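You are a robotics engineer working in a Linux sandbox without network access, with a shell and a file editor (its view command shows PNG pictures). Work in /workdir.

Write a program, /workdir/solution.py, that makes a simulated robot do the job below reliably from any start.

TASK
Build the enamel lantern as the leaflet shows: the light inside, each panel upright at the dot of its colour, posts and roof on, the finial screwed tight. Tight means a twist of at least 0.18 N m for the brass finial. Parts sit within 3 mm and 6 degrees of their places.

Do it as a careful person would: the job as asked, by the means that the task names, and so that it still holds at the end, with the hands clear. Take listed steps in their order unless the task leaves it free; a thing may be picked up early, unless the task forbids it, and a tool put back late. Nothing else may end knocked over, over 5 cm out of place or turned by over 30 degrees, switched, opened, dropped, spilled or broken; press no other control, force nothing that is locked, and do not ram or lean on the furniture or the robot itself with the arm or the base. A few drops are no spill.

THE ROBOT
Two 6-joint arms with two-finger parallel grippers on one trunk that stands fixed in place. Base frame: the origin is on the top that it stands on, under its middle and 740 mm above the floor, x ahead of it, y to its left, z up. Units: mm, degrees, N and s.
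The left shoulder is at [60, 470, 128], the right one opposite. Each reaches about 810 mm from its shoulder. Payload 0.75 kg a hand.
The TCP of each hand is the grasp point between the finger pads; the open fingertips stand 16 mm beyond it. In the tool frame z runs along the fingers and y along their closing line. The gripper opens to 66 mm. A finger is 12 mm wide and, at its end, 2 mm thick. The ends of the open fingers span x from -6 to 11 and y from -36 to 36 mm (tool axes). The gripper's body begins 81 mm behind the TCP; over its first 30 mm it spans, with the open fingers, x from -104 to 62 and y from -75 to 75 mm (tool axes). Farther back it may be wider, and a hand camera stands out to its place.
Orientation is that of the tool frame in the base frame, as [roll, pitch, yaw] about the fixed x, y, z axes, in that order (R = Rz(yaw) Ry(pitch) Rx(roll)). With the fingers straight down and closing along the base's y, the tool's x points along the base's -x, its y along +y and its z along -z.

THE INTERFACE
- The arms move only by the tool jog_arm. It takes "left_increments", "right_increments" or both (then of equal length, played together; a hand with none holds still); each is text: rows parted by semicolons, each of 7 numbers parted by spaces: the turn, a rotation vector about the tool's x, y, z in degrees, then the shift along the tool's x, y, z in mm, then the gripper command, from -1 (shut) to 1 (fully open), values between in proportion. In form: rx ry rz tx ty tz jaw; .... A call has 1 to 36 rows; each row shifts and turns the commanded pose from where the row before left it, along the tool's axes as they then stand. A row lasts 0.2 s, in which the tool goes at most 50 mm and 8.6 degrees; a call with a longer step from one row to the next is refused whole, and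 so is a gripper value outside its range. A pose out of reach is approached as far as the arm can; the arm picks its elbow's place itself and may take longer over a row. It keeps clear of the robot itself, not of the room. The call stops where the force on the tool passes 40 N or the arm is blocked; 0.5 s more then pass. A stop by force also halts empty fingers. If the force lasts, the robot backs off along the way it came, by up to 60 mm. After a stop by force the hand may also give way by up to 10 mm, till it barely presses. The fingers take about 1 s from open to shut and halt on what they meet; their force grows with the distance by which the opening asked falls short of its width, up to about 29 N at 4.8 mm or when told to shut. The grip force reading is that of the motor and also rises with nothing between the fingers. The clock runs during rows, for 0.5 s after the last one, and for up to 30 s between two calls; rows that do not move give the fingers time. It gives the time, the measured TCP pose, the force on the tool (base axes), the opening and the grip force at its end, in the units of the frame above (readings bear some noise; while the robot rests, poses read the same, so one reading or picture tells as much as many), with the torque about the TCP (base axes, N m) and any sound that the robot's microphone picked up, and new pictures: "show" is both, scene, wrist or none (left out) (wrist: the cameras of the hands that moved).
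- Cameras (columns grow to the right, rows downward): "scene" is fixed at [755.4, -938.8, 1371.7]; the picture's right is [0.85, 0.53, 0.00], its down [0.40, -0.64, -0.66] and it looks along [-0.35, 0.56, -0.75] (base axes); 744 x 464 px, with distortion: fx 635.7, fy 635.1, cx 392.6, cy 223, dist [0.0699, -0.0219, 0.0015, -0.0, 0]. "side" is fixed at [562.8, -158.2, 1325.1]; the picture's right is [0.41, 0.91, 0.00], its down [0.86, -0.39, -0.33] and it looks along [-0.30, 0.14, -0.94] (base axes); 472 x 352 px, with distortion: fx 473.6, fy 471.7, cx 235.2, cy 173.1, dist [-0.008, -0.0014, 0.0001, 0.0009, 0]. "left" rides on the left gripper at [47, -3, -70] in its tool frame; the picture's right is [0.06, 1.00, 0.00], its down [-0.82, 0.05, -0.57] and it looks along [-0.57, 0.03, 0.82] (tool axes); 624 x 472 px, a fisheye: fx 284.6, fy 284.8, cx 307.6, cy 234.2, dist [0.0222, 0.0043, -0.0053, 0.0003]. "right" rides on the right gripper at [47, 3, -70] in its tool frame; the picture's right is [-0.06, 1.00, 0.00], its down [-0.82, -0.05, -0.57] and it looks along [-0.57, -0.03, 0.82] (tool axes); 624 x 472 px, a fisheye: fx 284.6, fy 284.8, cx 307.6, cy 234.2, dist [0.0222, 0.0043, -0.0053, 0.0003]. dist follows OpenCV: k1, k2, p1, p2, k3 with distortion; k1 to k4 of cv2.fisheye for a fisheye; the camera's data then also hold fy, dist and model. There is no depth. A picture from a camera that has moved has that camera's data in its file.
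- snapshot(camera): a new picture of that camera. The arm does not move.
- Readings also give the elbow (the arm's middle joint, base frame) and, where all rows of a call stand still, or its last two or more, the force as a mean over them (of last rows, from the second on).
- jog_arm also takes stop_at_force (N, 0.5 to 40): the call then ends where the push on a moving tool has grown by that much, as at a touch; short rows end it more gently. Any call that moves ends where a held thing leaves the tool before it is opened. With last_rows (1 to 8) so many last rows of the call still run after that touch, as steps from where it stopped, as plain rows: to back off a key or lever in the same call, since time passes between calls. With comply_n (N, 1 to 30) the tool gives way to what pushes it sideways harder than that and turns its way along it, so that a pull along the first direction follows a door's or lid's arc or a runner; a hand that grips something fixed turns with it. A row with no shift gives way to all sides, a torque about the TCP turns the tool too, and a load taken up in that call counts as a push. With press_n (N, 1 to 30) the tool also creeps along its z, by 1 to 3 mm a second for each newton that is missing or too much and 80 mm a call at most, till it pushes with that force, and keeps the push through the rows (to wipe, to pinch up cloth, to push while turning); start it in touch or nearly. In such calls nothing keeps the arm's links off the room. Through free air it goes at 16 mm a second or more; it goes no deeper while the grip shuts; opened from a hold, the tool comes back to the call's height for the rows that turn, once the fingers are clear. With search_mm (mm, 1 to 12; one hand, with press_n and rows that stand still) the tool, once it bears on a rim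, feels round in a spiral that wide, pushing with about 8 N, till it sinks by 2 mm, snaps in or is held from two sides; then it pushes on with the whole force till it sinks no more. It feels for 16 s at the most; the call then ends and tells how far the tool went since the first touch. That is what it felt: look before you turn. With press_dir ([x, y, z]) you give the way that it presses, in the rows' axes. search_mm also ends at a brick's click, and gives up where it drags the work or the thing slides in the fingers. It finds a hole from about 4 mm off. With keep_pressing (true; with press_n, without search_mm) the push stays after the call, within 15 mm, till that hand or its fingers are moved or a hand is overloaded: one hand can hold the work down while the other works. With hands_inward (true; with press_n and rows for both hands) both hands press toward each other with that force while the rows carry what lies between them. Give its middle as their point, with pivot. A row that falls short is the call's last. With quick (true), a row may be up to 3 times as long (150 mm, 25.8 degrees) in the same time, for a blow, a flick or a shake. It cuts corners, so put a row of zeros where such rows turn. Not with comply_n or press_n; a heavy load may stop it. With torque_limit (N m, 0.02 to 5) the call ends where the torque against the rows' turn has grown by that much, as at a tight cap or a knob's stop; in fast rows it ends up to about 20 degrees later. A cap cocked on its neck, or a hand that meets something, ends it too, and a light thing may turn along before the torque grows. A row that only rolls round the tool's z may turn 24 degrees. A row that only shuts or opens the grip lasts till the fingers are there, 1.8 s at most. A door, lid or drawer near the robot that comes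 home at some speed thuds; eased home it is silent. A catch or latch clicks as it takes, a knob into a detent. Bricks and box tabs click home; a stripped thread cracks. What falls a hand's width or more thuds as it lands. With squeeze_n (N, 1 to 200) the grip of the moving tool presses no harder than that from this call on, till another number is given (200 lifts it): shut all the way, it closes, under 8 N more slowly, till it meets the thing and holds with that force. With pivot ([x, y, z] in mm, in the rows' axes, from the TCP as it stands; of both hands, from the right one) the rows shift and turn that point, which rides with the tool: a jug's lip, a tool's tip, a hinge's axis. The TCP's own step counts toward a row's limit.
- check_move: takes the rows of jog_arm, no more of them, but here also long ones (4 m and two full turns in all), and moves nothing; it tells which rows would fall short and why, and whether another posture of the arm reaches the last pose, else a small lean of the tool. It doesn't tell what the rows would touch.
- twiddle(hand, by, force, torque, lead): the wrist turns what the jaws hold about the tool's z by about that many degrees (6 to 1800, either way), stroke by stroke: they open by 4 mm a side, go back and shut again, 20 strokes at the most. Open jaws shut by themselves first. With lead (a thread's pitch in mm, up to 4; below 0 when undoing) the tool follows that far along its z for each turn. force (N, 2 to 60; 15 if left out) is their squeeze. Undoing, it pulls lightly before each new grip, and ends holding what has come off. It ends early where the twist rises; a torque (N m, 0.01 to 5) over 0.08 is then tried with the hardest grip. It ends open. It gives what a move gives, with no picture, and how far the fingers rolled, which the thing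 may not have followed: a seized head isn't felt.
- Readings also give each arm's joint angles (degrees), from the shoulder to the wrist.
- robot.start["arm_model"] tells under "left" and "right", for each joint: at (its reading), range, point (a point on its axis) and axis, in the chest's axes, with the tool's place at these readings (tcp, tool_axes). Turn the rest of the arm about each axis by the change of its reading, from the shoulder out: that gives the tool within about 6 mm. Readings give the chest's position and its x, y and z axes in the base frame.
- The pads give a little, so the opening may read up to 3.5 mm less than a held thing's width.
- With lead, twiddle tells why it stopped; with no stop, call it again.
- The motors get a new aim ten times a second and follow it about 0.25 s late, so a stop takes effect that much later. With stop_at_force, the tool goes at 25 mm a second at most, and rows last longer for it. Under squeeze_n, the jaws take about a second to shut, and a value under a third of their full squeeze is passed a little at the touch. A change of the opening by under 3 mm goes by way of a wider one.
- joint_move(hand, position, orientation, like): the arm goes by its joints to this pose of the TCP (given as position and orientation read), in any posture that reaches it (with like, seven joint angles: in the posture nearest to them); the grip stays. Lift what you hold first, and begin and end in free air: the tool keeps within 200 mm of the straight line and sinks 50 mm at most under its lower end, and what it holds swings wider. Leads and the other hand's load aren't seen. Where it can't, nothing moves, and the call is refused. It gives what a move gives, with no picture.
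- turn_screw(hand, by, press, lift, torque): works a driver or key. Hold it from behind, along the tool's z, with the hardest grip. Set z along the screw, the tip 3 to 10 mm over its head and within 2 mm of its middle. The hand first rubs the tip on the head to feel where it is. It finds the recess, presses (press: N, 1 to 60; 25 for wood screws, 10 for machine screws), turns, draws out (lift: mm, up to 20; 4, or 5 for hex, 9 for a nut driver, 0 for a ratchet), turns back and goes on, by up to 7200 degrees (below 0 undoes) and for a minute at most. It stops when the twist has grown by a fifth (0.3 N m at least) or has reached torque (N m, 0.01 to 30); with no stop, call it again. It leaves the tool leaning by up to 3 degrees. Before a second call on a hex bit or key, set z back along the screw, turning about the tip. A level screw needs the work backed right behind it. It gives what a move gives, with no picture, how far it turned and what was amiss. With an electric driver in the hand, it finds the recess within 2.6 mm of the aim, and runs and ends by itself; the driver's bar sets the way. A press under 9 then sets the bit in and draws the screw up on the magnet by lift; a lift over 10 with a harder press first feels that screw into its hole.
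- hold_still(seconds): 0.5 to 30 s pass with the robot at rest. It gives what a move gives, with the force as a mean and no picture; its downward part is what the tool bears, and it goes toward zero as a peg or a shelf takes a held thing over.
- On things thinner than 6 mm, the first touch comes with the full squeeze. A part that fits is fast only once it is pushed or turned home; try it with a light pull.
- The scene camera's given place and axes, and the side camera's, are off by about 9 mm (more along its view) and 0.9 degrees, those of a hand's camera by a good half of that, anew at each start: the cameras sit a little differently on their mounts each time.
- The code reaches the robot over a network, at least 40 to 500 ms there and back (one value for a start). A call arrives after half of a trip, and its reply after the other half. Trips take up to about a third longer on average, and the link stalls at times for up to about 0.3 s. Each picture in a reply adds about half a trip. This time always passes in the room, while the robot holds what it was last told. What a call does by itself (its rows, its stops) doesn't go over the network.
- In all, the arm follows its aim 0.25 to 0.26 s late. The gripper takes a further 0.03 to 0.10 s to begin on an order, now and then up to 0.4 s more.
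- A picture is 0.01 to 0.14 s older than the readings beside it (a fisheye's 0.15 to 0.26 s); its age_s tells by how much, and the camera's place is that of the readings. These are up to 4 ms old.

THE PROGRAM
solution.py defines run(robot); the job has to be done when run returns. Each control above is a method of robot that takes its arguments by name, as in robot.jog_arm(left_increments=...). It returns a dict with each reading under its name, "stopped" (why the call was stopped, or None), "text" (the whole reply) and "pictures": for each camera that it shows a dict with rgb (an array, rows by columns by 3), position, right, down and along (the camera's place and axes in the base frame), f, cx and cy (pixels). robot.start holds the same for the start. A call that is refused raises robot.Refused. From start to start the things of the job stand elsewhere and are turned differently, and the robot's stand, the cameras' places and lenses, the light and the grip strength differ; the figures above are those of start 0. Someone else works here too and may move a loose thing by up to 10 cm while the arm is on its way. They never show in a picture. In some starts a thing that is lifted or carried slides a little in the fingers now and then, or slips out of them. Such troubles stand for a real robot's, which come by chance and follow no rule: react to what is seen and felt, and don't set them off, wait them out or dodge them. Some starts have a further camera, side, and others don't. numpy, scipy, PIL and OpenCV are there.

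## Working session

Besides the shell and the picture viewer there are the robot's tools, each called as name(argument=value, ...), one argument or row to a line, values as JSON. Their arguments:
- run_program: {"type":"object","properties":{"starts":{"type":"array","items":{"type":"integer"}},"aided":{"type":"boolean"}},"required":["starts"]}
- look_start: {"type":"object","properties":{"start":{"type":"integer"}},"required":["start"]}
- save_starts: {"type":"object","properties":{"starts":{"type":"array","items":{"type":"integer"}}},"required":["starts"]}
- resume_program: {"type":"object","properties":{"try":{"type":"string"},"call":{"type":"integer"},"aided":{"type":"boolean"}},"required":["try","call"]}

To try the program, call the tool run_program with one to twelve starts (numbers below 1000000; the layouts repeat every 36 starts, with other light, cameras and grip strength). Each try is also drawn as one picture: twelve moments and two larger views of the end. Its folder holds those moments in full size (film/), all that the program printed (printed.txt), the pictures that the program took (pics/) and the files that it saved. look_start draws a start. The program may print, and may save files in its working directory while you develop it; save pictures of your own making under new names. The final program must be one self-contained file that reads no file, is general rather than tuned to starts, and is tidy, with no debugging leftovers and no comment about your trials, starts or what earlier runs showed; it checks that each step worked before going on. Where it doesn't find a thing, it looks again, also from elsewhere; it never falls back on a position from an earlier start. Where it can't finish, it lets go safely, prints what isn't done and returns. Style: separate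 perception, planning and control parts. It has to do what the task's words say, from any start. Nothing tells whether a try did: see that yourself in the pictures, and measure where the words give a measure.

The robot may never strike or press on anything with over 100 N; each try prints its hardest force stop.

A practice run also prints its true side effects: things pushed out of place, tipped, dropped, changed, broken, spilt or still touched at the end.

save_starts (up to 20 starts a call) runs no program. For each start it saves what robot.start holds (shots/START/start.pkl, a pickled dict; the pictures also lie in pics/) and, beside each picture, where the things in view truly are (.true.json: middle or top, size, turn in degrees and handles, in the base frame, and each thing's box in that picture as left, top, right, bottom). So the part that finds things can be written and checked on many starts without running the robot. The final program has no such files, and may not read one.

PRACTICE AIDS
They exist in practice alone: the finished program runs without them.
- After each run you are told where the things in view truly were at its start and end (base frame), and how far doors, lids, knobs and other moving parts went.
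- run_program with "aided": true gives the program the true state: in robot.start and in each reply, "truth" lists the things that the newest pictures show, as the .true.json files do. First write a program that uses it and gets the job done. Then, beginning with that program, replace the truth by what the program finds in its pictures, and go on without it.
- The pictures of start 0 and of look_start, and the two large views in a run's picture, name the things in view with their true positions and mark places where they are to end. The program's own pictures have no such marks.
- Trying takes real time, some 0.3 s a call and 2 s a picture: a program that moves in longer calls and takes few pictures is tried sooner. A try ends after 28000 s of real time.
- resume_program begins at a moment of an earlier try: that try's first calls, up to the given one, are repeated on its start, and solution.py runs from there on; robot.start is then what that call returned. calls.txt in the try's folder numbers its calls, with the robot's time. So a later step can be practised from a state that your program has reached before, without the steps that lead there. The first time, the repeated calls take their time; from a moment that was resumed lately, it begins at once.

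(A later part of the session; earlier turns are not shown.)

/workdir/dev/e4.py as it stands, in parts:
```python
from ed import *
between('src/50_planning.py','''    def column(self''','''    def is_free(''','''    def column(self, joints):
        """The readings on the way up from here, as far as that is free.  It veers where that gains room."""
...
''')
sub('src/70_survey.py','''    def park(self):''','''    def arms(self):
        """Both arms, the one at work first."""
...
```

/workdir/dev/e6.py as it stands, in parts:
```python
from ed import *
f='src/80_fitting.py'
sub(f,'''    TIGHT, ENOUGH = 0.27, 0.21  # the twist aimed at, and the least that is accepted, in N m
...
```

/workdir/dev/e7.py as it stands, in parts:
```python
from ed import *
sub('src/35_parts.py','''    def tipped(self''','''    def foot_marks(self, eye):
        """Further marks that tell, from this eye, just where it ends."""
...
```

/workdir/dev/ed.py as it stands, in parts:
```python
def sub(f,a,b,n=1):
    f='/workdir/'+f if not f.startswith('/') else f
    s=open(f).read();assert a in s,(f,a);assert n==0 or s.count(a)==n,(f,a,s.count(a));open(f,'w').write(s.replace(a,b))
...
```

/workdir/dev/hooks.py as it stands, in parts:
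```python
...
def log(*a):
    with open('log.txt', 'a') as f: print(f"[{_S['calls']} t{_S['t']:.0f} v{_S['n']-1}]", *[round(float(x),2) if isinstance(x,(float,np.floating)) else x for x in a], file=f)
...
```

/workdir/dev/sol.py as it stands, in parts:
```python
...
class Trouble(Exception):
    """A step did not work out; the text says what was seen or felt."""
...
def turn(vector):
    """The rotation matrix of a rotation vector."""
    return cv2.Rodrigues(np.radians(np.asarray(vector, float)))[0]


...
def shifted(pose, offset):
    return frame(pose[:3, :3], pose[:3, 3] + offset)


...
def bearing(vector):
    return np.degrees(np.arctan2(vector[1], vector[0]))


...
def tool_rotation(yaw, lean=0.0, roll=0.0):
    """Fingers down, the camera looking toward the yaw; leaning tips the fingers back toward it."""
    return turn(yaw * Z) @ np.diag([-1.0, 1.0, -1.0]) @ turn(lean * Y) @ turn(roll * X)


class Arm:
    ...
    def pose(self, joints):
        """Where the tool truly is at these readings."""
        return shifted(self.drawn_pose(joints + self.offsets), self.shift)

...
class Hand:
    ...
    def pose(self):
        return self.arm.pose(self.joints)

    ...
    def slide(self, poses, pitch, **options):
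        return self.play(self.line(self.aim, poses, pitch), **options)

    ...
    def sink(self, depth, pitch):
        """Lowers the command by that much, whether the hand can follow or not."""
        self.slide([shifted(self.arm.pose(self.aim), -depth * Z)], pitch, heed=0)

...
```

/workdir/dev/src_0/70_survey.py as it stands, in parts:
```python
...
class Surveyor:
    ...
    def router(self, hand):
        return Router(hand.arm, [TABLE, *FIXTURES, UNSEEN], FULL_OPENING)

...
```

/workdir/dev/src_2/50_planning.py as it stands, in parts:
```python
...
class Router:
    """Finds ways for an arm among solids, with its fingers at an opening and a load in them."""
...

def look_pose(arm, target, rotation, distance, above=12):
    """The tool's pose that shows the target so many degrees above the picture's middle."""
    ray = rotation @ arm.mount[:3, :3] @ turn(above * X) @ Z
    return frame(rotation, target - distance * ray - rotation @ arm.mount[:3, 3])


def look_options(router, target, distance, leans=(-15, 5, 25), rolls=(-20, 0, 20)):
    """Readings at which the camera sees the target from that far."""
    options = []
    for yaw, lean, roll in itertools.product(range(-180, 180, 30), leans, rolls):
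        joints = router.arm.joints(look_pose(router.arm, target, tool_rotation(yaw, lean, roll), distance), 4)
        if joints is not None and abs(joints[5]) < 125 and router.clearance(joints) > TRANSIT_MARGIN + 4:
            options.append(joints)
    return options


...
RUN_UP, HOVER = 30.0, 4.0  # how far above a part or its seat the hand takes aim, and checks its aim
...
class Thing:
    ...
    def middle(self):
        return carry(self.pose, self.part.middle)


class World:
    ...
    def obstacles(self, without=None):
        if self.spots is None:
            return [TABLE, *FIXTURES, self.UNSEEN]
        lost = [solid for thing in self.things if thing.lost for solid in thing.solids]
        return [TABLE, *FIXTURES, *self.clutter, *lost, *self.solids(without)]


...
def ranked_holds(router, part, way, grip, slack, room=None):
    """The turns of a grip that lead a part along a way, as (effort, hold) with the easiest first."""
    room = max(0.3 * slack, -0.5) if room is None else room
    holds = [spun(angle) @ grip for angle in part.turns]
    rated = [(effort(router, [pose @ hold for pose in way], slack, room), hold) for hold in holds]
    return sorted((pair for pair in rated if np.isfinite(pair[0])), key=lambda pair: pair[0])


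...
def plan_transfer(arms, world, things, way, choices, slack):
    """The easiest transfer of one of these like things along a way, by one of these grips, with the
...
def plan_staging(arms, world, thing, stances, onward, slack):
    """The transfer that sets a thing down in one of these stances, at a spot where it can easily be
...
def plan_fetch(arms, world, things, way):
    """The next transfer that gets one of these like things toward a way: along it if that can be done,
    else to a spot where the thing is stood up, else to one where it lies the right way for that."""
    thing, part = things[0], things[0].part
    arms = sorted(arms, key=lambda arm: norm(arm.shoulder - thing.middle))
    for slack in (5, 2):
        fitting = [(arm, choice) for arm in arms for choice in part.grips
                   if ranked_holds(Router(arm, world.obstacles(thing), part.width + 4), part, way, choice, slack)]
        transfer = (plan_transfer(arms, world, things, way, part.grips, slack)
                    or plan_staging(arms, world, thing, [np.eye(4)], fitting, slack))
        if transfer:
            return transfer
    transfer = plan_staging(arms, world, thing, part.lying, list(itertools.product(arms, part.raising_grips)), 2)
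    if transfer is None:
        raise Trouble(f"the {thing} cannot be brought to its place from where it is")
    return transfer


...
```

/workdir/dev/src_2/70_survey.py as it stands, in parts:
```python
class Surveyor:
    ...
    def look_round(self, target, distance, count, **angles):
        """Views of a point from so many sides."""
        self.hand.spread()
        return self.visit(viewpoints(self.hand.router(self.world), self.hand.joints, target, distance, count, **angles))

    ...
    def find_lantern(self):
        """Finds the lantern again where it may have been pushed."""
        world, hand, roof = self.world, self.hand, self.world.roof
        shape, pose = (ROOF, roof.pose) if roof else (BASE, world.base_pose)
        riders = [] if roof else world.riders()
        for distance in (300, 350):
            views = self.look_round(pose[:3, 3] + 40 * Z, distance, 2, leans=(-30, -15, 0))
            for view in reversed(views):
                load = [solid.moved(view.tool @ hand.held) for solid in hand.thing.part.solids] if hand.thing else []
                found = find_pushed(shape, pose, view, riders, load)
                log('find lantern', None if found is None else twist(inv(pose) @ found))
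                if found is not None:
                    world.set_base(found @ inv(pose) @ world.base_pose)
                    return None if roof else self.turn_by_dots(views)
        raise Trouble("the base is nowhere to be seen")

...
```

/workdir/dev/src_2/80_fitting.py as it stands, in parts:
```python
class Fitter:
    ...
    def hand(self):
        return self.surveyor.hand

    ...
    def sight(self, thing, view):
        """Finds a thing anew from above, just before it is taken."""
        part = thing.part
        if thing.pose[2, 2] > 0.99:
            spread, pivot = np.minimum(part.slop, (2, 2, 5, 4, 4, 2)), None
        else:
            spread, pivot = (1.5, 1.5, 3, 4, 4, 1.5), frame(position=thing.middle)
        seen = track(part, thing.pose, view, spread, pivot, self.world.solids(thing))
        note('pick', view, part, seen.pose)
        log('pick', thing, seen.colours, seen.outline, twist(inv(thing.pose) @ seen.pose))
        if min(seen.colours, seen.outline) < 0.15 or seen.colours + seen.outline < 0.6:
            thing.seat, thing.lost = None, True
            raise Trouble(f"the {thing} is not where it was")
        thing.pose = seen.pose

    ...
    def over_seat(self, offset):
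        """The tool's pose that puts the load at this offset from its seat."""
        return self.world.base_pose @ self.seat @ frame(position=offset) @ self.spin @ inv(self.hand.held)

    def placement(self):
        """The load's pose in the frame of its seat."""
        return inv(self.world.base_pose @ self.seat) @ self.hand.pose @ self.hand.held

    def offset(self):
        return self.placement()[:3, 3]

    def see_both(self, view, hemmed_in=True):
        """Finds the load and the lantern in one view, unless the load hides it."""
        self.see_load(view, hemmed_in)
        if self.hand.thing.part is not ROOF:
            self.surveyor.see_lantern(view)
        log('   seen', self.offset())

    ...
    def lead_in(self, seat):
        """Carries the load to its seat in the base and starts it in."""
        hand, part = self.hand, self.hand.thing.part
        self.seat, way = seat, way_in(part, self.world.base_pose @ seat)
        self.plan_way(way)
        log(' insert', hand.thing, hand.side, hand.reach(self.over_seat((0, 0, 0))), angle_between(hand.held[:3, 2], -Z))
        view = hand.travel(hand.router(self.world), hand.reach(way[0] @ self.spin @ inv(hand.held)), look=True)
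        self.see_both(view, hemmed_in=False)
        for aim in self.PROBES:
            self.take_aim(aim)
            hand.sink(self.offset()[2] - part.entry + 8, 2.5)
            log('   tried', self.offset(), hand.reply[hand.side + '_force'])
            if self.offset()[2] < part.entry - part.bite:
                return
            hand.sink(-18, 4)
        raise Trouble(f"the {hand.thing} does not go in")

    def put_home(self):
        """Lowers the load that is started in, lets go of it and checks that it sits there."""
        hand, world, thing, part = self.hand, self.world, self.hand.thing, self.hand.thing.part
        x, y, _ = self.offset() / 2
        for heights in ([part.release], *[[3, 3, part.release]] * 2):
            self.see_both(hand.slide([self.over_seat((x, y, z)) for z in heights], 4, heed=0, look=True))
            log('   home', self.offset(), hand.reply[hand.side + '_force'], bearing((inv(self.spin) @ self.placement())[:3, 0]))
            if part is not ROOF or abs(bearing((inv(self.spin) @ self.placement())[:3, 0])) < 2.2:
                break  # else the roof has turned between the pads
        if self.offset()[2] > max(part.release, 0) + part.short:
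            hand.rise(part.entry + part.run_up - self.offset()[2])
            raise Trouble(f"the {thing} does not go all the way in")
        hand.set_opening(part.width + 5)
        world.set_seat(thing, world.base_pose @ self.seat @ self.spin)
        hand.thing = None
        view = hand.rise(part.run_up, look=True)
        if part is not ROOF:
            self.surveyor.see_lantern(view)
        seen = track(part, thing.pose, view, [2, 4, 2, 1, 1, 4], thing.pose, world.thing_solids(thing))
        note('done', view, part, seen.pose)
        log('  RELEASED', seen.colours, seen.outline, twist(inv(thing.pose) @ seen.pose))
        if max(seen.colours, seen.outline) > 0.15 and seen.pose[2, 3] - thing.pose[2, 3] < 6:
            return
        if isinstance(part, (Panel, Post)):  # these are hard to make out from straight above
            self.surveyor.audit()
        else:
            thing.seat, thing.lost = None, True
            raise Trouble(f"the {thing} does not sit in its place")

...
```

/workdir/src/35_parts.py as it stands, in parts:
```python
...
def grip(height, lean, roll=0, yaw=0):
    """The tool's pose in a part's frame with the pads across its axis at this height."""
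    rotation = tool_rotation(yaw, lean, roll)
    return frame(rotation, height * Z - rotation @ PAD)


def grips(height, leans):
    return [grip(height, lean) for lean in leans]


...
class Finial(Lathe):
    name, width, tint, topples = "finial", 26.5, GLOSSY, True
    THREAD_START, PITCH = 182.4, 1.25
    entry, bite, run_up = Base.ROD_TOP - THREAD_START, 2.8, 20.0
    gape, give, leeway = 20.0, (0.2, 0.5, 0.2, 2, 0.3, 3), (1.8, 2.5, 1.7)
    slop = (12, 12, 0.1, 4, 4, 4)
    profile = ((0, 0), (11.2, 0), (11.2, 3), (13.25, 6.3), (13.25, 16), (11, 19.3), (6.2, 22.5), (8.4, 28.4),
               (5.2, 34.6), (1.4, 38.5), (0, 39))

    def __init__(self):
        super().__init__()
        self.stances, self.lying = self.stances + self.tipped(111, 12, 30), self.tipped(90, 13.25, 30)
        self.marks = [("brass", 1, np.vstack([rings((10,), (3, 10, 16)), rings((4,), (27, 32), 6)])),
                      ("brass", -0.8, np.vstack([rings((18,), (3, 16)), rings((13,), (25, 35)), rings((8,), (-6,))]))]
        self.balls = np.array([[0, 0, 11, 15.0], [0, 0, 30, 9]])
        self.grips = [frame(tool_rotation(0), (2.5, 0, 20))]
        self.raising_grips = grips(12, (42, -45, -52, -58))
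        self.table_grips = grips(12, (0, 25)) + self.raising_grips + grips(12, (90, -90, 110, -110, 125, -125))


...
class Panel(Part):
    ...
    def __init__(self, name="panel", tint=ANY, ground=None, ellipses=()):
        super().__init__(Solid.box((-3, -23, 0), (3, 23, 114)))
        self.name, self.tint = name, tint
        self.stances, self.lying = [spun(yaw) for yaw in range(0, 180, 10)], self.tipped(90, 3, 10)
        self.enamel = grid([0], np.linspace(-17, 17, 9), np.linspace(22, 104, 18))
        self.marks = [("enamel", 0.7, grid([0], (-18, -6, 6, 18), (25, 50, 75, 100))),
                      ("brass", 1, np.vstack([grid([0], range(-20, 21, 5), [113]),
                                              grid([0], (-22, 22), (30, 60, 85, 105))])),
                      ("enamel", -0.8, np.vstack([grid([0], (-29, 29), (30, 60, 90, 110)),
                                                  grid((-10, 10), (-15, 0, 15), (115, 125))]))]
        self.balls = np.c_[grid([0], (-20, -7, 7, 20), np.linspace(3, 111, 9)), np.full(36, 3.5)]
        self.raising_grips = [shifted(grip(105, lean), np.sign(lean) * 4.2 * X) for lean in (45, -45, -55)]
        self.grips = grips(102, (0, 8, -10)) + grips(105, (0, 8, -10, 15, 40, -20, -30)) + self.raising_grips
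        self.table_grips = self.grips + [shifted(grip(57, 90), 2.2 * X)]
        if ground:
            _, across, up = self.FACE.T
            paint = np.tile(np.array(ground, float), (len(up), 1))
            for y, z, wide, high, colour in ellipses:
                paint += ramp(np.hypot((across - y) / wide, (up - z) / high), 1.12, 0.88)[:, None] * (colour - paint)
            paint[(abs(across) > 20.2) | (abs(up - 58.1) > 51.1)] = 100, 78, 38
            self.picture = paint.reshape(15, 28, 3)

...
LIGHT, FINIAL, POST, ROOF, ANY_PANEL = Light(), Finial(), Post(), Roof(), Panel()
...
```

```bash
cd /workdir/dev; cp -r ../src src_3; cat > e8.py <<'E'
from ed import *
sub('src/80_fitting.py','''        if min(seen.colours, seen.outline) < 0.15 or seen.colours + seen.outline < 0.6:
''','''        if seen.outline < 0.15 or seen.outline < 0.38 and seen.colours < max(0.15, 0.6 - seen.outline):
''')
sub('src/35_parts.py','''        self.grips = grips(102, (0, 8, -10)) + grips(105, (0, 8, -10, 15, 40, -20, -30)) + self.raising_grips
        self.table_grips = self.grips + [shifted(grip(57, 90), 2.2 * X)]
''','''        self.grips = grips(102, (0, 8, -10)) + grips(105, (0, 8, -10, 15, -20))
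        self.table_grips = self.grips + grips(105, (-30, 40)) + self.raising_grips + [shifted(grip(57, 90), 2.2 * X)]
''')
sub('src/35_parts.py','Base.ROD_TOP - THREAD_START, 2.8, 20.0','Base.ROD_TOP - THREAD_START, 1.0, 20.0')
sub('src/50_planning.py','''    for slack in (5, 2):
        fitting = [(arm, choice) for arm in arms for choice in part.grips
                   if ranked_holds(Router(arm, world.obstacles(thing), part.width + 4), part, way, choice, slack)]
        transfer = (plan_transfer(arms, world, things, way, part.grips, slack)
                    or plan_staging(arms, world, thing, [np.eye(4)], fitting, slack))
        if transfer:
            return transfer
    transfer = plan_staging(arms, world, thing, part.lying, list(itertools.product(arms, part.raising_grips)), 2)
    if transfer is None:
        raise Trouble(f"the {thing} cannot be brought to its place from where it is")
    return transfer
''','''
    def transfers():
        for slack in (5, 2):
            yield plan_transfer(arms, world, things, way, part.grips, slack)
        for slack in (5, 2):
            fitting = [(arm, choice) for arm in arms for choice in part.grips
                       if ranked_holds(Router(arm, world.obstacles(thing), part.width + 4), part, way, choice, slack)]
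            yield plan_staging(arms, world, thing, [np.eye(4)], fitting, slack)
        yield plan_staging(arms, world, thing, part.lying, list(itertools.product(arms, part.raising_grips)), 2)

    for transfer in filter(None, transfers()):
        return transfer
    raise Trouble(f"the {thing} cannot be brought to its place from where it is")
''')
sub('src/50_planning.py','''def look_pose(arm, target, rotation, distance, above=12):
    """The tool's pose that shows the target so many degrees above the picture's middle."""
    ray = rotation @ arm.mount[:3, :3] @ turn(above * X) @ Z
''','''def look_pose(arm, target, rotation, distance, aside):
    """The tool's pose that shows the target a little above the picture's middle and so many degrees aside."""
    ray = rotation @ arm.mount[:3, :3] @ turn(12 * X) @ turn(aside * Y) @ Z
''')
sub('src/50_planning.py','''rolls=(-20, 0, 20)):
    """Readings at which the camera sees the target from that far."""
    options = []
    for yaw, lean, roll in itertools.product(range(-180, 180, 30), leans, rolls):
        joints = router.arm.joints(look_pose(router.arm, target, tool_rotation(yaw, lean, roll), distance), 4)
''','''rolls=(-20, 0, 20), asides=(0,)):
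    """Readings at which the camera sees the target from that far."""
    options = []
    for yaw, lean, roll, aside in itertools.product(range(-180, 180, 30), leans, rolls, asides):
        joints = router.arm.joints(look_pose(router.arm, target, tool_rotation(yaw, lean, roll), distance, aside), 4)
''')
sub('src/70_survey.py','''        for distance in (300, 350):
            views = self.look_round(pose[:3, 3] + 40 * Z, distance, 2, leans=(-30, -15, 0))
''','''        for distance in (300, 350):
            views = self.look_round(pose[:3, 3] + 40 * Z, distance, 2, leans=(-30, -15, 0),
                                    asides=(-32, 32) if hand.thing else (0,))
''')
sub('src/80_fitting.py','''            if self.offset()[2] < part.entry - part.bite:
                return
            hand.sink(-18, 4)
''','''            depth = part.entry - self.offset()[2]
            if depth > part.bite:
                return
            hand.sink(-18, 4)
            if depth < -2 * HOVER:
                break  # it has met something above its seat's rim
''')
sub('src/80_fitting.py','''        for heights in ([part.release], *[[3, 3, part.release]] * 2):
            self.see_both(hand.slide([self.over_seat((x, y, z)) for z in heights], 4, heed=0, look=True))
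            log('   home', self.offset(), hand.reply[hand.side + '_force'], bearing((inv(self.spin) @ self.placement())[:3, 0]))
            if part is not ROOF or abs(bearing((inv(self.spin) @ self.placement())[:3, 0])) < 2.2:
                break  # else the roof has turned between the pads
        if self.offset()[2] > max(part.release, 0) + part.short:
''','''        for again in (0, 1, 1):
            heights = [self.offset()[2] + 4] * 2 * again + [part.release]
            self.see_both(hand.slide([self.over_seat((x, y, z)) for z in heights], 4, heed=0, look=True))
            log('   home', self.offset(), hand.reply[hand.side + '_force'], bearing((inv(self.spin) @ self.placement())[:3, 0]))
            stuck = self.offset()[2] > max(part.release, 0) + part.short
            turned = part is ROOF and abs(bearing((inv(self.spin) @ self.placement())[:3, 0])) > 2.2
            if not stuck and not turned:
                break
        if stuck:
''')
E
python3 e8.py; grep -n "look_pose" ../src/*.py; cd ..; python3 build.py dev; cd dev; python3 undefined.py | tail -3; python3 t52.py 0 7 18
```

```text
../src/50_planning.py:151:def look_pose(arm, target, rotation, distance, aside):
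../src/50_planning.py:161:        joints = router.arm.joints(look_pose(router.arm, target, tool_rotation(yaw, lean, roll), distance, aside), 4)
2502 lines
attrs not defined: {'rounding': 142, '_replace': 1175, 'Refused': 1738, 'jog_arm': 1737}
never used: []
long lines: [722, 1615, 1941, 2423, 2489]
0 21 liR50 teR8 yeR8 blR10 blR8 yeR8 teR8 poL25 poL25 poL25 poL25 poL35 poL35 roL15 fiR0 (-160, 160)
7 23 liR50 teR10 yeR10 blR0 blR10 yeR8 teR10 poL25 poL25 poL25 poL25 poL35 poL35 roL0 fiR42* fiR0 (-160, 160)
18 22 liR50 teR0 yeR0 blR8 blR10 yeR8 teR8 poL25 poL25 poL15 poL25 poL35 poL35 roL15 fiR0 (-160, 160)
```

run_program(
  starts=[126,128,131,132,133,134,135,137,138,139,141,142],
  aided=true,
)

```text
start 126: the program ran to its end; ended at 1226 s after 336 calls; force stops 0; side effects: none; picture: runs/037_start126/film.png
truly, at the start (base frame, mm): lantern base middle [171.0, -16.0, 94.0], turned 81.0 degrees; blue crane panel middle [200.0, -280.0, 67.0], turned 90.0 degrees; teal pine panel middle [125.0, -190.0, 67.0], turned 90.0 degrees; yellow blossom panel middle [50.0, -280.0, 67.0], turned 90.0 degrees; blue crane panel middle [50.0, -190.0, 67.0], turned 90.0 degrees; teal pine panel middle [200.0, -190.0, 67.0], turned 90.0 degrees; yellow blossom panel middle [125.0, -280.0, 67.0], turned 90.0 degrees; red lantern post middle [95.0, 195.0, 63.0], turned 90.0 degrees; red lantern post middle [95.0, 255.0, 63.0], turned 90.0 degrees; red lantern post middle [95.0, 315.0, 63.0], turned 90.0 degrees; red lantern post middle [40.0, 195.0, 63.0], turned 90.0 degrees; red lantern post middle [40.0, 255.0, 63.0], turned 90.0 degrees; red lantern post middle [40.0, 315.0, 63.0], turned 90.0 degrees; cream ring light middle [252.0,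 -301.0, 29.0], turned -107.0 degrees; green lantern roof middle [220.0, 255.0, 34.0], turned 90.0 degrees; brass finial middle [285.0, -212.0, 30.0], turned 14.0 degrees
truly, at the end (base frame, mm): lantern base middle [171.0, -16.0, 94.0], turned 81.0 degrees; blue crane panel middle [151.0, 38.0, 75.0], turned -159.0 degrees; teal pine panel middle [115.0, -8.0, 75.0], turned 81.0 degrees; yellow blossom panel middle [135.0, -60.0, 75.0], turned -39.0 degrees; blue crane panel middle [191.0, -69.0, 75.0], turned 21.0 degrees; teal pine panel middle [228.0, -25.0, 75.0], turned 81.0 degrees; yellow blossom panel middle [206.0, 29.0, 75.0], turned 141.0 degrees; red lantern post middle [161.0, -81.0, 82.0], turned 51.0 degrees; red lantern post middle [110.0, -40.0, 83.0], turned -9.0 degrees; red lantern post middle [120.0, 25.0, 82.0], turned 141.0 degrees; red lantern post middle [222.0, -57.0, 83.0], turned 141.0 degrees; red lantern post middle [233.0, 8.0, 82.0], turned -144.0 degrees; red lantern post middle [182.0, 50.0, 82.0], turned -69.0 degrees; cream ring light middle [172.0, -15.0, 37.0], turned -133.0 degrees; green lantern roof middle [170.0, -16.0, 151.0], turned -159.0 degrees; brass finial middle [171.0, -16.0, 194.0], turned -5.0 degrees
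The lantern is built; its finial took a twist of 0.29 N m.

start 128: the program ran to its end; ended at 1680 s after 436 calls; force stops 0; side effects: none; picture: runs/037_start128/film.png
truly, at the start (base frame, mm): lantern base middle [228.0, -21.0, 94.0], turned 172.0 degrees; blue crane panel middle [201.0, -274.0, 67.0], turned 88.0 degrees; teal pine panel middle [129.0, -182.0, 67.0], turned 88.0 degrees; yellow blossom panel middle [51.0, -269.0, 67.0], turned 88.0 degrees; blue crane panel middle [54.0, -179.0, 67.0], turned 88.0 degrees; teal pine panel middle [204.0, -184.0, 67.0], turned 88.0 degrees; yellow blossom panel middle [126.0, -272.0, 67.0], turned 88.0 degrees; red lantern post middle [95.0, 195.0, 63.0], turned 90.0 degrees; red lantern post middle [95.0, 255.0, 63.0], turned 90.0 degrees; red lantern post middle [95.0, 315.0, 63.0], turned 90.0 degrees; red lantern post middle [40.0, 195.0, 63.0], turned 90.0 degrees; red lantern post middle [40.0, 255.0, 63.0], turned 90.0 degrees; red lantern post middle [40.0, 315.0, 63.0], turned 90.0 degrees; cream ring light middle [321.0, -340.0, 19.0], turned -38.0 degrees; green lantern roof middle [220.0, 255.0, 34.0], turned 90.0 degrees; brass finial middle [248.0, -149.0, 30.0], turned 162.0 degrees
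truly, at the end (base frame, mm): lantern base middle [228.0, -21.0, 94.0], turned 171.0 degrees; blue crane panel middle [281.0, 0.0, 75.0], turned 111.0 degrees; teal pine panel middle [221.0, -78.0, 75.0], turned 171.0 degrees; yellow blossom panel middle [274.0, -57.0, 75.0], turned 51.0 degrees; blue crane panel middle [176.0, -42.0, 75.0], turned -69.0 degrees; teal pine panel middle [237.0, 36.0, 75.0], turned 171.0 degrees; yellow blossom panel middle [183.0, 14.0, 75.0], turned -128.0 degrees; red lantern post middle [293.0, -31.0, 82.0], turned 2.0 degrees; red lantern post middle [187.0, -72.0, 83.0], turned 36.0 degrees; red lantern post middle [163.0, -11.0, 82.0], turned -175.0 degrees; red lantern post middle [252.0, -83.0, 83.0], turned 157.0 degrees; red lantern post middle [270.0, 31.0, 83.0], turned -115.0 degrees; red lantern post middle [205.0, 41.0, 83.0], turned -16.0 degrees; cream ring light middle [228.0, -21.0, 37.0], turned -94.0 degrees; green lantern roof middle [229.0, -21.0, 151.0], turned -69.0 degrees; brass finial middle [228.0, -21.0, 194.0], turned -126.0 degrees
Trying again: the post does not go all the way in.
Trying again: a post is gone from the lantern.
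The lantern is built; its finial took a twist of 0.27 N m.

start 131: the program ran to its end; ended at 1263 s after 312 calls; force stops 0; side effects: none; picture: runs/037_start131/film.png
truly, at the start (base frame, mm): lantern base middle [230.0, -2.0, 94.0], turned 63.0 degrees; blue crane panel middle [200.0, -280.0, 67.0], turned 90.0 degrees; teal pine panel middle [125.0, -190.0, 67.0], turned 90.0 degrees; yellow blossom panel middle [50.0, -280.0, 67.0], turned 90.0 degrees; blue crane panel middle [50.0, -190.0, 67.0], turned 90.0 degrees; teal pine panel middle [200.0, -190.0, 67.0], turned 90.0 degrees; yellow blossom panel middle [125.0, -280.0, 67.0], turned 90.0 degrees; red lantern post middle [95.0, 195.0, 63.0], turned 90.0 degrees; red lantern post middle [95.0, 255.0, 63.0], turned 90.0 degrees; red lantern post middle [95.0, 315.0, 63.0], turned 90.0 degrees; red lantern post middle [40.0, 195.0, 63.0], turned 90.0 degrees; red lantern post middle [40.0, 255.0, 63.0], turned 90.0 degrees; red lantern post middle [40.0, 315.0, 63.0], turned 90.0 degrees; cream ring light middle [288.0, -342.0, 24.0], turned 96.0 degrees; green lantern roof middle [258.0, 293.0, 34.0], turned 157.0 degrees; brass finial middle [292.0, -201.0, 30.0], turned -133.0 degrees
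truly, at the end (base frame, mm): lantern base middle [230.0, -2.0, 94.0], turned 63.0 degrees; blue crane panel middle [228.0, 55.0, 75.0], turned 3.0 degrees; teal pine panel middle [281.0, -28.0, 75.0], turned 63.0 degrees; yellow blossom panel middle [183.0, -33.0, 75.0], turned -57.0 degrees; blue crane panel middle [234.0, -59.0, 75.0], turned 3.0 degrees; teal pine panel middle [179.0, 23.0, 75.0], turned -117.0 degrees; yellow blossom panel middle [278.0, 30.0, 75.0], turned 123.0 degrees; red lantern post middle [266.0, -57.0, 83.0], turned -29.0 degrees; red lantern post middle [200.0, -61.0, 83.0], turned 49.0 degrees; red lantern post middle [164.0, -5.0, 82.0], turned -162.0 degrees; red lantern post middle [296.0, 1.0, 83.0], turned -179.0 degrees; red lantern post middle [260.0, 57.0, 83.0], turned -102.0 degrees; red lantern post middle [194.0, 54.0, 83.0], turned 152.0 degrees; cream ring light middle [230.0, -1.0, 37.0], turned -26.0 degrees; green lantern roof middle [231.0, -2.0, 151.0], turned 3.0 degrees; brass finial middle [230.0, -2.0, 194.0], turned -138.0 degrees
The lantern is built; its finial took a twist of 0.29 N m.

start 132: the program ran to its end; ended at 1357 s after 357 calls; force stops 0; side effects: none; picture: runs/037_start132/film.png
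truly, at the start (base frame, mm): lantern base middle [260.0, 26.0, 94.0], turned 81.0 degrees; blue crane panel middle [207.0, -273.0, 67.0], turned 92.0 degrees; teal pine panel middle [128.0, -186.0, 67.0], turned 92.0 degrees; yellow blossom panel middle [57.0, -279.0, 67.0], turned 92.0 degrees; blue crane panel middle [53.0, -189.0, 67.0], turned 92.0 degrees; teal pine panel middle [203.0, -183.0, 67.0], turned 92.0 degrees; yellow blossom panel middle [132.0, -276.0, 67.0], turned 92.0 degrees; red lantern post middle [95.0, 195.0, 63.0], turned 90.0 degrees; red lantern post middle [95.0, 255.0, 63.0], turned 90.0 degrees; red lantern post middle [95.0, 315.0, 63.0], turned 90.0 degrees; red lantern post middle [40.0, 195.0, 63.0], turned 90.0 degrees; red lantern post middle [40.0, 255.0, 63.0], turned 90.0 degrees; red lantern post middle [40.0, 315.0, 63.0], turned 90.0 degrees; cream ring light middle [270.0, -326.0, 26.0], turned -135.0 degrees; green lantern roof middle [220.0, 255.0, 34.0], turned 90.0 degrees; brass finial middle [331.0, -126.0, 20.0], turned 22.0 degrees
truly, at the end (base frame, mm): lantern base middle [260.0, 26.0, 94.0], turned 81.0 degrees; blue crane panel middle [239.0, 79.0, 75.0], turned 21.0 degrees; teal pine panel middle [203.0, 34.0, 75.0], turned -99.0 degrees; yellow blossom panel middle [224.0, -19.0, 75.0], turned 141.0 degrees; blue crane panel middle [280.0, -28.0, 75.0], turned 21.0 degrees; teal pine panel middle [316.0, 17.0, 75.0], turned -99.0 degrees; yellow blossom panel middle [296.0, 71.0, 75.0], turned -39.0 degrees; red lantern post middle [311.0, -16.0, 83.0], turned 95.0 degrees; red lantern post middle [249.0, -40.0, 83.0], turned -100.0 degrees; red lantern post middle [198.0, 2.0, 82.0], turned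 -129.0 degrees; red lantern post middle [321.0, 49.0, 83.0], turned -160.0 degrees; red lantern post middle [270.0, 91.0, 83.0], turned -85.0 degrees; red lantern post middle [208.0, 68.0, 82.0], turned 171.0 degrees; cream ring light middle [259.0, 25.0, 37.0], turned 136.0 degrees; green lantern roof middle [259.0, 26.0, 151.0], turned -99.0 degrees; brass finial middle [260.0, 26.0, 194.0], turned 117.0 degrees
The lantern is built; its finial took a twist of 0.29 N m.

start 133: the program ran to its end; ended at 1138 s after 282 calls; force stops 0; side effects: none; picture: runs/037_start133/film.png
truly, at the start (base frame, mm): lantern base middle [155.0, 5.0, 94.0], turned 90.0 degrees; blue crane panel middle [200.0, -280.0, 67.0], turned 90.0 degrees; teal pine panel middle [125.0, -190.0, 67.0], turned 90.0 degrees; yellow blossom panel middle [50.0, -280.0, 67.0], turned 90.0 degrees; blue crane panel middle [50.0, -190.0, 67.0], turned 90.0 degrees; teal pine panel middle [200.0, -190.0, 67.0], turned 90.0 degrees; yellow blossom panel middle [125.0, -280.0, 67.0], turned 90.0 degrees; red lantern post middle [95.0, 195.0, 63.0], turned 90.0 degrees; red lantern post middle [95.0, 255.0, 63.0], turned 90.0 degrees; red lantern post middle [95.0, 315.0, 63.0], turned 90.0 degrees; red lantern post middle [40.0, 195.0, 63.0], turned 90.0 degrees; red lantern post middle [40.0, 255.0, 63.0], turned 90.0 degrees; red lantern post middle [40.0, 315.0, 63.0], turned 90.0 degrees; cream ring light middle [328.0, -293.0, 24.0], turned 90.0 degrees; green lantern roof middle [245.0, 259.0, 34.0], turned 144.0 degrees; brass finial middle [285.0, -105.0, 20.0], turned 35.0 degrees
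truly, at the end (base frame, mm): lantern base middle [155.0, 5.0, 94.0], turned 90.0 degrees; blue crane panel middle [125.0, 56.0, 75.0], turned -150.0 degrees; teal pine panel middle [92.0, 6.0, 75.0], turned 90.0 degrees; yellow blossom panel middle [126.0, -45.0, 75.0], turned -30.0 degrees; blue crane panel middle [184.0, -45.0, 75.0], turned 30.0 degrees; teal pine panel middle [212.0, 5.0, 75.0], turned 90.0 degrees; yellow blossom panel middle [184.0, 54.0, 75.0], turned 150.0 degrees; red lantern post middle [155.0, -61.0, 83.0], turned 61.0 degrees; red lantern post middle [98.0, -28.0, 83.0], turned 105.0 degrees; red lantern post middle [97.0, 38.0, 83.0], turned 165.0 degrees; red lantern post middle [212.0, -28.0, 83.0], turned 105.0 degrees; red lantern post middle [212.0, 38.0, 83.0], turned -152.0 degrees; red lantern post middle [155.0, 71.0, 83.0], turned -63.0 degrees; cream ring light middle [155.0, 5.0, 37.0], turned 11.0 degrees; green lantern roof middle [245.0, 259.0, 34.0], turned 144.0 degrees; brass finial middle [285.0, -105.0, 20.0], turned 35.0 degrees
Trying again: a teal panel is gone from the lantern.
Trying again: the teal panel cannot be brought to its place from where it is.
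Trying again: the teal panel cannot be brought to its place from where it is.
Trying again: the teal panel cannot be brought to its place from where it is.
The lantern is not finished: the teal panel cannot be brought to its place from where it is.  Not done: fitting a teal panel, fitting a roof, fitting a finial, tightening the finial.

start 134: the program ran to its end; ended at 1245 s after 333 calls; force stops 0; side effects: none; picture: runs/037_start134/film.png
truly, at the start (base frame, mm): lantern base middle [173.0, -2.0, 94.0], turned 91.0 degrees; blue crane panel middle [203.0, -271.0, 67.0], turned 91.0 degrees; teal pine panel middle [126.0, -182.0, 67.0], turned 91.0 degrees; yellow blossom panel middle [53.0, -274.0, 67.0], turned 91.0 degrees; blue crane panel middle [51.0, -184.0, 67.0], turned 91.0 degrees; teal pine panel middle [201.0, -181.0, 67.0], turned 91.0 degrees; yellow blossom panel middle [128.0, -272.0, 67.0], turned 91.0 degrees; red lantern post middle [95.0, 195.0, 63.0], turned 90.0 degrees; red lantern post middle [95.0, 255.0, 63.0], turned 90.0 degrees; red lantern post middle [95.0, 315.0, 63.0], turned 90.0 degrees; red lantern post middle [40.0, 195.0, 63.0], turned 90.0 degrees; red lantern post middle [40.0, 255.0, 63.0], turned 90.0 degrees; red lantern post middle [40.0, 315.0, 63.0], turned 90.0 degrees; cream ring light middle [297.0, -259.0, 29.0], turned 124.0 degrees; green lantern roof middle [244.0, 261.0, 34.0], turned -13.0 degrees; brass finial middle [337.0, -106.0, 13.0], turned -45.0 degrees
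truly, at the end (base frame, mm): lantern base middle [173.0, -2.0, 94.0], turned 91.0 degrees; blue crane panel middle [143.0, 47.0, 75.0], turned -149.0 degrees; teal pine panel middle [116.0, -3.0, 75.0], turned 91.0 degrees; yellow blossom panel middle [145.0, -52.0, 75.0], turned -28.0 degrees; blue crane panel middle [203.0, -51.0, 75.0], turned 31.0 degrees; teal pine panel middle [230.0, -2.0, 75.0], turned 91.0 degrees; yellow blossom panel middle [200.0, 48.0, 75.0], turned 151.0 degrees; red lantern post middle [174.0, -68.0, 83.0], turned 62.0 degrees; red lantern post middle [116.0, -36.0, 83.0], turned -14.0 degrees; red lantern post middle [115.0, 30.0, 83.0], turned 167.0 degrees; red lantern post middle [230.0, -34.0, 82.0], turned 152.0 degrees; red lantern post middle [230.0, 32.0, 83.0], turned -133.0 degrees; red lantern post middle [172.0, 64.0, 83.0], turned -57.0 degrees; cream ring light middle [173.0, -2.0, 37.0], turned -15.0 degrees; green lantern roof middle [173.0, -3.0, 151.0], turned 91.0 degrees; brass finial middle [173.0, -2.0, 194.0], turned -7.0 degrees
The lantern is built; its finial took a twist of 0.28 N m.

start 135: the program ran to its end; ended at 1364 s after 377 calls; force stops 0; side effects: none; picture: runs/037_start135/film.png
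truly, at the start (base frame, mm): lantern base middle [168.0, -11.0, 94.0], turned 91.0 degrees; blue crane panel middle [204.0, -280.0, 67.0], turned 89.0 degrees; teal pine panel middle [130.0, -189.0, 67.0], turned 89.0 degrees; yellow blossom panel middle [54.0, -277.0, 67.0], turned 89.0 degrees; blue crane panel middle [55.0, -187.0, 67.0], turned 89.0 degrees; teal pine panel middle [205.0, -190.0, 67.0], turned 89.0 degrees; yellow blossom panel middle [129.0, -279.0, 67.0], turned 89.0 degrees; red lantern post middle [95.0, 195.0, 63.0], turned 90.0 degrees; red lantern post middle [95.0, 255.0, 63.0], turned 90.0 degrees; red lantern post middle [95.0, 315.0, 63.0], turned 90.0 degrees; red lantern post middle [40.0, 195.0, 63.0], turned 90.0 degrees; red lantern post middle [40.0, 255.0, 63.0], turned 90.0 degrees; red lantern post middle [40.0, 315.0, 63.0], turned 90.0 degrees; cream ring light middle [303.0, -304.0, 29.0], turned -142.0 degrees; green lantern roof middle [257.0, 245.0, 34.0], turned 121.0 degrees; brass finial middle [314.0, -101.0, 20.0], turned 9.0 degrees
truly, at the end (base frame, mm): lantern base middle [168.0, -11.0, 94.0], turned 91.0 degrees; blue crane panel middle [139.0, 38.0, 75.0], turned -149.0 degrees; teal pine panel middle [110.0, -11.0, 75.0], turned 91.0 degrees; yellow blossom panel middle [139.0, -60.0, 75.0], turned -29.0 degrees; blue crane panel middle [197.0, -60.0, 75.0], turned 31.0 degrees; teal pine panel middle [226.0, -10.0, 75.0], turned 91.0 degrees; yellow blossom panel middle [195.0, 39.0, 75.0], turned 151.0 degrees; red lantern post middle [225.0, -43.0, 83.0], turned -30.0 degrees; red lantern post middle [111.0, -44.0, 83.0], turned -156.0 degrees; red lantern post middle [111.0, 22.0, 83.0],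 turned -180.0 degrees; red lantern post middle [168.0, -77.0, 83.0], turned -120.0 degrees; red lantern post middle [225.0, 23.0, 82.0], turned -105.0 degrees; red lantern post middle [168.0, 55.0, 83.0], turned -62.0 degrees; cream ring light middle [168.0, -11.0, 37.0], turned 127.0 degrees; green lantern roof middle [167.0, -10.0, 151.0], turned -150.0 degrees; brass finial middle [168.0, -11.0, 194.0], turned 25.0 degrees
The lantern is built; its finial took a twist of 0.30 N m.

start 137: the program ran to its end; ended at 1561 s after 383 calls; force stops 0; side effects: none; picture: runs/037_start137/film.png
truly, at the start (base frame, mm): lantern base middle [234.0, -4.0, 94.0], turned 24.0 degrees; blue crane panel middle [208.0, -270.0, 67.0], turned 91.0 degrees; teal pine panel middle [132.0, -182.0, 67.0], turned 91.0 degrees; yellow blossom panel middle [58.0, -273.0, 67.0], turned 91.0 degrees; blue crane panel middle [57.0, -183.0, 67.0], turned 91.0 degrees; teal pine panel middle [207.0, -180.0, 67.0], turned 91.0 degrees; yellow blossom panel middle [133.0, -272.0, 67.0], turned 91.0 degrees; red lantern post middle [95.0, 195.0, 63.0], turned 90.0 degrees; red lantern post middle [95.0, 255.0, 63.0], turned 90.0 degrees; red lantern post middle [95.0, 315.0, 63.0], turned 90.0 degrees; red lantern post middle [40.0, 195.0, 63.0], turned 90.0 degrees; red lantern post middle [40.0, 255.0, 63.0], turned 90.0 degrees; red lantern post middle [40.0, 315.0, 63.0], turned 90.0 degrees; cream ring light middle [308.0, -301.0, 29.0], turned 12.0 degrees; green lantern roof middle [242.0, 249.0, 34.0], turned -147.0 degrees; brass finial middle [347.0, -186.0, 14.0], turned 99.0 degrees
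truly, at the end (base frame, mm): lantern base middle [234.0, -3.0, 94.0], turned 24.0 degrees; blue crane panel middle [267.0, 43.0, 75.0], turned 144.0 degrees; teal pine panel middle [259.0, -55.0, 75.0], turned 25.0 degrees; yellow blossom panel middle [178.0, 3.0, 75.0], turned -96.0 degrees; blue crane panel middle [201.0, -50.0, 75.0], turned -36.0 degrees; teal pine panel middle [210.0, 49.0, 75.0], turned -156.0 degrees; yellow blossom panel middle [291.0, -9.0, 75.0], turned 85.0 degrees; red lantern post middle [288.0, -42.0, 83.0], turned -22.0 degrees; red lantern post middle [175.0, -30.0, 83.0], turned -155.0 degrees; red lantern post middle [181.0, 35.0, 82.0], turned 158.0 degrees; red lantern post middle [228.0, -69.0, 83.0], turned -125.0 degrees; red lantern post middle [294.0, 24.0, 83.0], turned -141.0 degrees; red lantern post middle [241.0, 62.0, 83.0], turned -65.0 degrees; cream ring light middle [234.0, -4.0, 37.0], turned -25.0 degrees; green lantern roof middle [234.0, -3.0, 151.0], turned -36.0 degrees; brass finial middle [234.0, -3.0, 194.0], turned -154.0 degrees
The lantern is built; its finial took a twist of 0.29 N m.

start 138: the program ran to its end; ended at 1559 s after 417 calls; force stops 0; side effects: none; picture: runs/037_start138/film.png
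truly, at the start (base frame, mm): lantern base middle [246.0, 19.0, 94.0], turned -84.0 degrees; blue crane panel middle [200.0, -280.0, 67.0], turned 90.0 degrees; teal pine panel middle [125.0, -190.0, 67.0], turned 90.0 degrees; yellow blossom panel middle [50.0, -280.0, 67.0], turned 90.0 degrees; blue crane panel middle [50.0, -190.0, 67.0], turned 90.0 degrees; teal pine panel middle [200.0, -190.0, 67.0], turned 90.0 degrees; yellow blossom panel middle [125.0, -280.0, 67.0], turned 90.0 degrees; red lantern post middle [95.0, 195.0, 63.0], turned 90.0 degrees; red lantern post middle [95.0, 255.0, 63.0], turned 90.0 degrees; red lantern post middle [95.0, 315.0, 63.0], turned 90.0 degrees; red lantern post middle [40.0, 195.0, 63.0], turned 90.0 degrees; red lantern post middle [40.0, 255.0, 63.0], turned 90.0 degrees; red lantern post middle [40.0, 315.0, 63.0], turned 90.0 degrees; cream ring light middle [273.0, -280.0, 29.0], turned 90.0 degrees; green lantern roof middle [220.0, 255.0, 34.0], turned 90.0 degrees; brass finial middle [297.0, -124.0, 20.0], turned -106.0 degrees
truly, at the end (base frame, mm): lantern base middle [153.0, -14.0, 94.0], turned -82.0 degrees; blue crane panel middle [117.0, 30.0, 75.0], turned -142.0 degrees; teal pine panel middle [96.0, -22.0, 75.0], turned 98.0 degrees; yellow blossom panel middle [130.0, -67.0, 75.0], turned -22.0 degrees; blue crane panel middle [188.0, -59.0, 75.0], turned 38.0 degrees; teal pine panel middle [210.0, -5.0, 75.0], turned 98.0 degrees; yellow blossom panel middle [174.0, 40.0, 75.0], turned 158.0 degrees; red lantern post middle [214.0, -39.0, 83.0], turned -5.0 degrees; red lantern post middle [101.0, -54.0, 83.0], turned -141.0 degrees; red lantern post middle [91.0, 11.0, 83.0], turned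 160.0 degrees; red lantern post middle [162.0, -79.0, 83.0], turned -112.0 degrees; red lantern post middle [205.0, 27.0, 82.0], turned -128.0 degrees; red lantern post middle [144.0, 51.0, 82.0], turned 129.0 degrees; cream ring light middle [153.0, -14.0, 37.0], turned 60.0 degrees; green lantern roof middle [152.0, -14.0, 151.0], turned -142.0 degrees; brass finial middle [153.0, -14.0, 194.0], turned -135.0 degrees
The lantern is built; its finial took a twist of 0.34 N m.

start 139: the program ran to its end; ended at 1303 s after 318 calls; force stops 0; side effects: none; picture: runs/037_start139/film.png
truly, at the start (base frame, mm): lantern base middle [163.0, -27.0, 94.0], turned 93.0 degrees; blue crane panel middle [200.0, -280.0, 67.0], turned 90.0 degrees; teal pine panel middle [125.0, -190.0, 67.0], turned 90.0 degrees; yellow blossom panel middle [50.0, -280.0, 67.0], turned 90.0 degrees; blue crane panel middle [50.0, -190.0, 67.0], turned 90.0 degrees; teal pine panel middle [200.0, -190.0, 67.0], turned 90.0 degrees; yellow blossom panel middle [125.0, -280.0, 67.0], turned 90.0 degrees; red lantern post middle [95.0, 195.0, 63.0], turned 90.0 degrees; red lantern post middle [95.0, 255.0, 63.0], turned 90.0 degrees; red lantern post middle [95.0, 315.0, 63.0], turned 90.0 degrees; red lantern post middle [40.0, 195.0, 63.0], turned 90.0 degrees; red lantern post middle [40.0, 255.0, 63.0], turned 90.0 degrees; red lantern post middle [40.0, 315.0, 63.0], turned 90.0 degrees; cream ring light middle [313.0, -344.0, 24.0], turned -42.0 degrees; green lantern roof middle [246.0, 235.0, 34.0], turned 150.0 degrees; brass finial middle [303.0, -187.0, 30.0], turned -87.0 degrees
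truly, at the end (base frame, mm): lantern base middle [162.0, -26.0, 94.0], turned 92.0 degrees; blue crane panel middle [131.0, 22.0, 75.0], turned -148.0 degrees; teal pine panel middle [105.0, -28.0, 75.0], turned 92.0 degrees; yellow blossom panel middle [136.0, -77.0, 75.0], turned -28.0 degrees; blue crane panel middle [193.0, -74.0, 75.0], turned 32.0 degrees; teal pine panel middle [219.0, -24.0, 75.0], turned 92.0 degrees; yellow blossom panel middle [189.0, 25.0, 75.0], turned 152.0 degrees; red lantern post middle [164.0, -92.0, 82.0], turned 62.0 degrees; red lantern post middle [106.0, -61.0, 83.0], turned -132.0 degrees; red lantern post middle [104.0, 5.0, 83.0], turned 153.0 degrees; red lantern post middle [220.0, -57.0, 83.0], turned 152.0 degrees; red lantern post middle [218.0, 9.0, 83.0], turned -134.0 degrees; red lantern post middle [160.0, 40.0, 82.0], turned 123.0 degrees; cream ring light middle [163.0, -25.0, 37.0], turned -146.0 degrees; green lantern roof middle [162.0, -26.0, 151.0], turned -88.0 degrees; brass finial middle [162.0, -26.0, 194.0], turned -87.0 degrees
The lantern is built; its finial took a twist of 0.30 N m.

start 141: the program ran to its end; ended at 1303 s after 352 calls; force stops 0; side effects: none; picture: runs/037_start141/film.png
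truly, at the start (base frame, mm): lantern base middle [180.0, -11.0, 94.0], turned 83.0 degrees; blue crane panel middle [200.0, -280.0, 67.0], turned 90.0 degrees; teal pine panel middle [125.0, -190.0, 67.0], turned 90.0 degrees; yellow blossom panel middle [50.0, -280.0, 67.0], turned 90.0 degrees; blue crane panel middle [50.0, -190.0, 67.0], turned 90.0 degrees; teal pine panel middle [200.0, -190.0, 67.0], turned 90.0 degrees; yellow blossom panel middle [125.0, -280.0, 67.0], turned 90.0 degrees; red lantern post middle [95.0, 195.0, 63.0], turned 90.0 degrees; red lantern post middle [95.0, 255.0, 63.0], turned 90.0 degrees; red lantern post middle [95.0, 315.0, 63.0], turned 90.0 degrees; red lantern post middle [40.0, 195.0, 63.0], turned 90.0 degrees; red lantern post middle [40.0, 255.0, 63.0], turned 90.0 degrees; red lantern post middle [40.0, 315.0, 63.0], turned 90.0 degrees; cream ring light middle [333.0, -339.0, 19.0], turned 153.0 degrees; green lantern roof middle [256.0, 254.0, 34.0], turned 50.0 degrees; brass finial middle [346.0, -183.0, 20.0], turned 175.0 degrees
truly, at the end (base frame, mm): lantern base middle [180.0, -11.0, 94.0], turned 83.0 degrees; blue crane panel middle [157.0, 41.0, 75.0], turned -157.0 degrees; teal pine panel middle [124.0, -5.0, 75.0], turned 83.0 degrees; yellow blossom panel middle [146.0, -57.0, 75.0], turned -37.0 degrees; blue crane panel middle [202.0, -64.0, 75.0], turned 23.0 degrees; teal pine panel middle [237.0, -18.0, 75.0], turned 83.0 degrees; yellow blossom panel middle [214.0, 35.0, 75.0], turned 144.0 degrees; red lantern post middle [172.0, -76.0, 83.0], turned 36.0 degrees; red lantern post middle [120.0, -37.0, 82.0], turned -21.0 degrees; red lantern post middle [127.0, 29.0, 83.0], turned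 144.0 degrees; red lantern post middle [233.0, -51.0, 83.0], turned 143.0 degrees; red lantern post middle [240.0, 14.0, 82.0], turned -142.0 degrees; red lantern post middle [188.0, 54.0, 83.0], turned -67.0 degrees; cream ring light middle [180.0, -11.0, 37.0], turned 137.0 degrees; green lantern roof middle [179.0, -12.0, 151.0], turned 143.0 degrees; brass finial middle [180.0, -11.0, 194.0], turned 174.0 degrees
The lantern is built; its finial took a twist of 0.30 N m.

start 142: the program ran to its end; ended at 1631 s after 469 calls; force stops 0; side effects: none; picture: runs/037_start142/film.png
truly, at the start (base frame, mm): lantern base middle [174.0, 5.0, 94.0], turned 95.0 degrees; blue crane panel middle [202.0, -269.0, 67.0], turned 88.0 degrees; teal pine panel middle [130.0, -176.0, 67.0], turned 88.0 degrees; yellow blossom panel middle [52.0, -264.0, 67.0], turned 88.0 degrees; blue crane panel middle [55.0, -174.0, 67.0], turned 88.0 degrees; teal pine panel middle [205.0, -179.0, 67.0], turned 88.0 degrees; yellow blossom panel middle [127.0, -266.0, 67.0], turned 88.0 degrees; red lantern post middle [95.0, 195.0, 63.0], turned 90.0 degrees; red lantern post middle [95.0, 255.0, 63.0], turned 90.0 degrees; red lantern post middle [95.0, 315.0, 63.0], turned 90.0 degrees; red lantern post middle [40.0, 195.0, 63.0], turned 90.0 degrees; red lantern post middle [40.0, 255.0, 63.0], turned 90.0 degrees; red lantern post middle [40.0, 315.0, 63.0], turned 90.0 degrees; cream ring light middle [325.0, -277.0, 24.0], turned 11.0 degrees; green lantern roof middle [233.0, 227.0, 34.0], turned -168.0 degrees; brass finial middle [337.0, -91.0, 20.0], turned -69.0 degrees
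truly, at the end (base frame, mm): lantern base middle [175.0, 5.0, 94.0], turned 95.0 degrees; blue crane panel middle [142.0, 52.0, 75.0], turned -145.0 degrees; teal pine panel middle [117.0, 0.0, 75.0], turned 95.0 degrees; yellow blossom panel middle [150.0, -46.0, 75.0], turned -25.0 degrees; blue crane panel middle [208.0, -41.0, 75.0], turned 35.0 degrees; teal pine panel middle [231.0, 10.0, 75.0], turned 95.0 degrees; yellow blossom panel middle [198.0, 57.0, 75.0], turned 155.0 degrees; red lantern post middle [180.0, -61.0, 83.0], turned 64.0 degrees; red lantern post middle [121.0, -33.0, 83.0], turned -130.0 degrees; red lantern post middle [114.0, 33.0, 82.0], turned 155.0 degrees; red lantern post middle [234.0, -23.0, 83.0], turned 156.0 degrees; red lantern post middle [229.0, 43.0, 83.0], turned -100.0 degrees; red lantern post middle [169.0, 71.0, 83.0], turned -56.0 degrees; cream ring light middle [175.0, 5.0, 37.0], turned -109.0 degrees; green lantern roof middle [175.0, 5.0, 151.0], turned -25.0 degrees; brass finial middle [175.0, 5.0, 194.0], turned -71.0 degrees
Trying again: a panel does not stay upright.
The lantern is built; its finial took a twist of 0.30 N m.
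```

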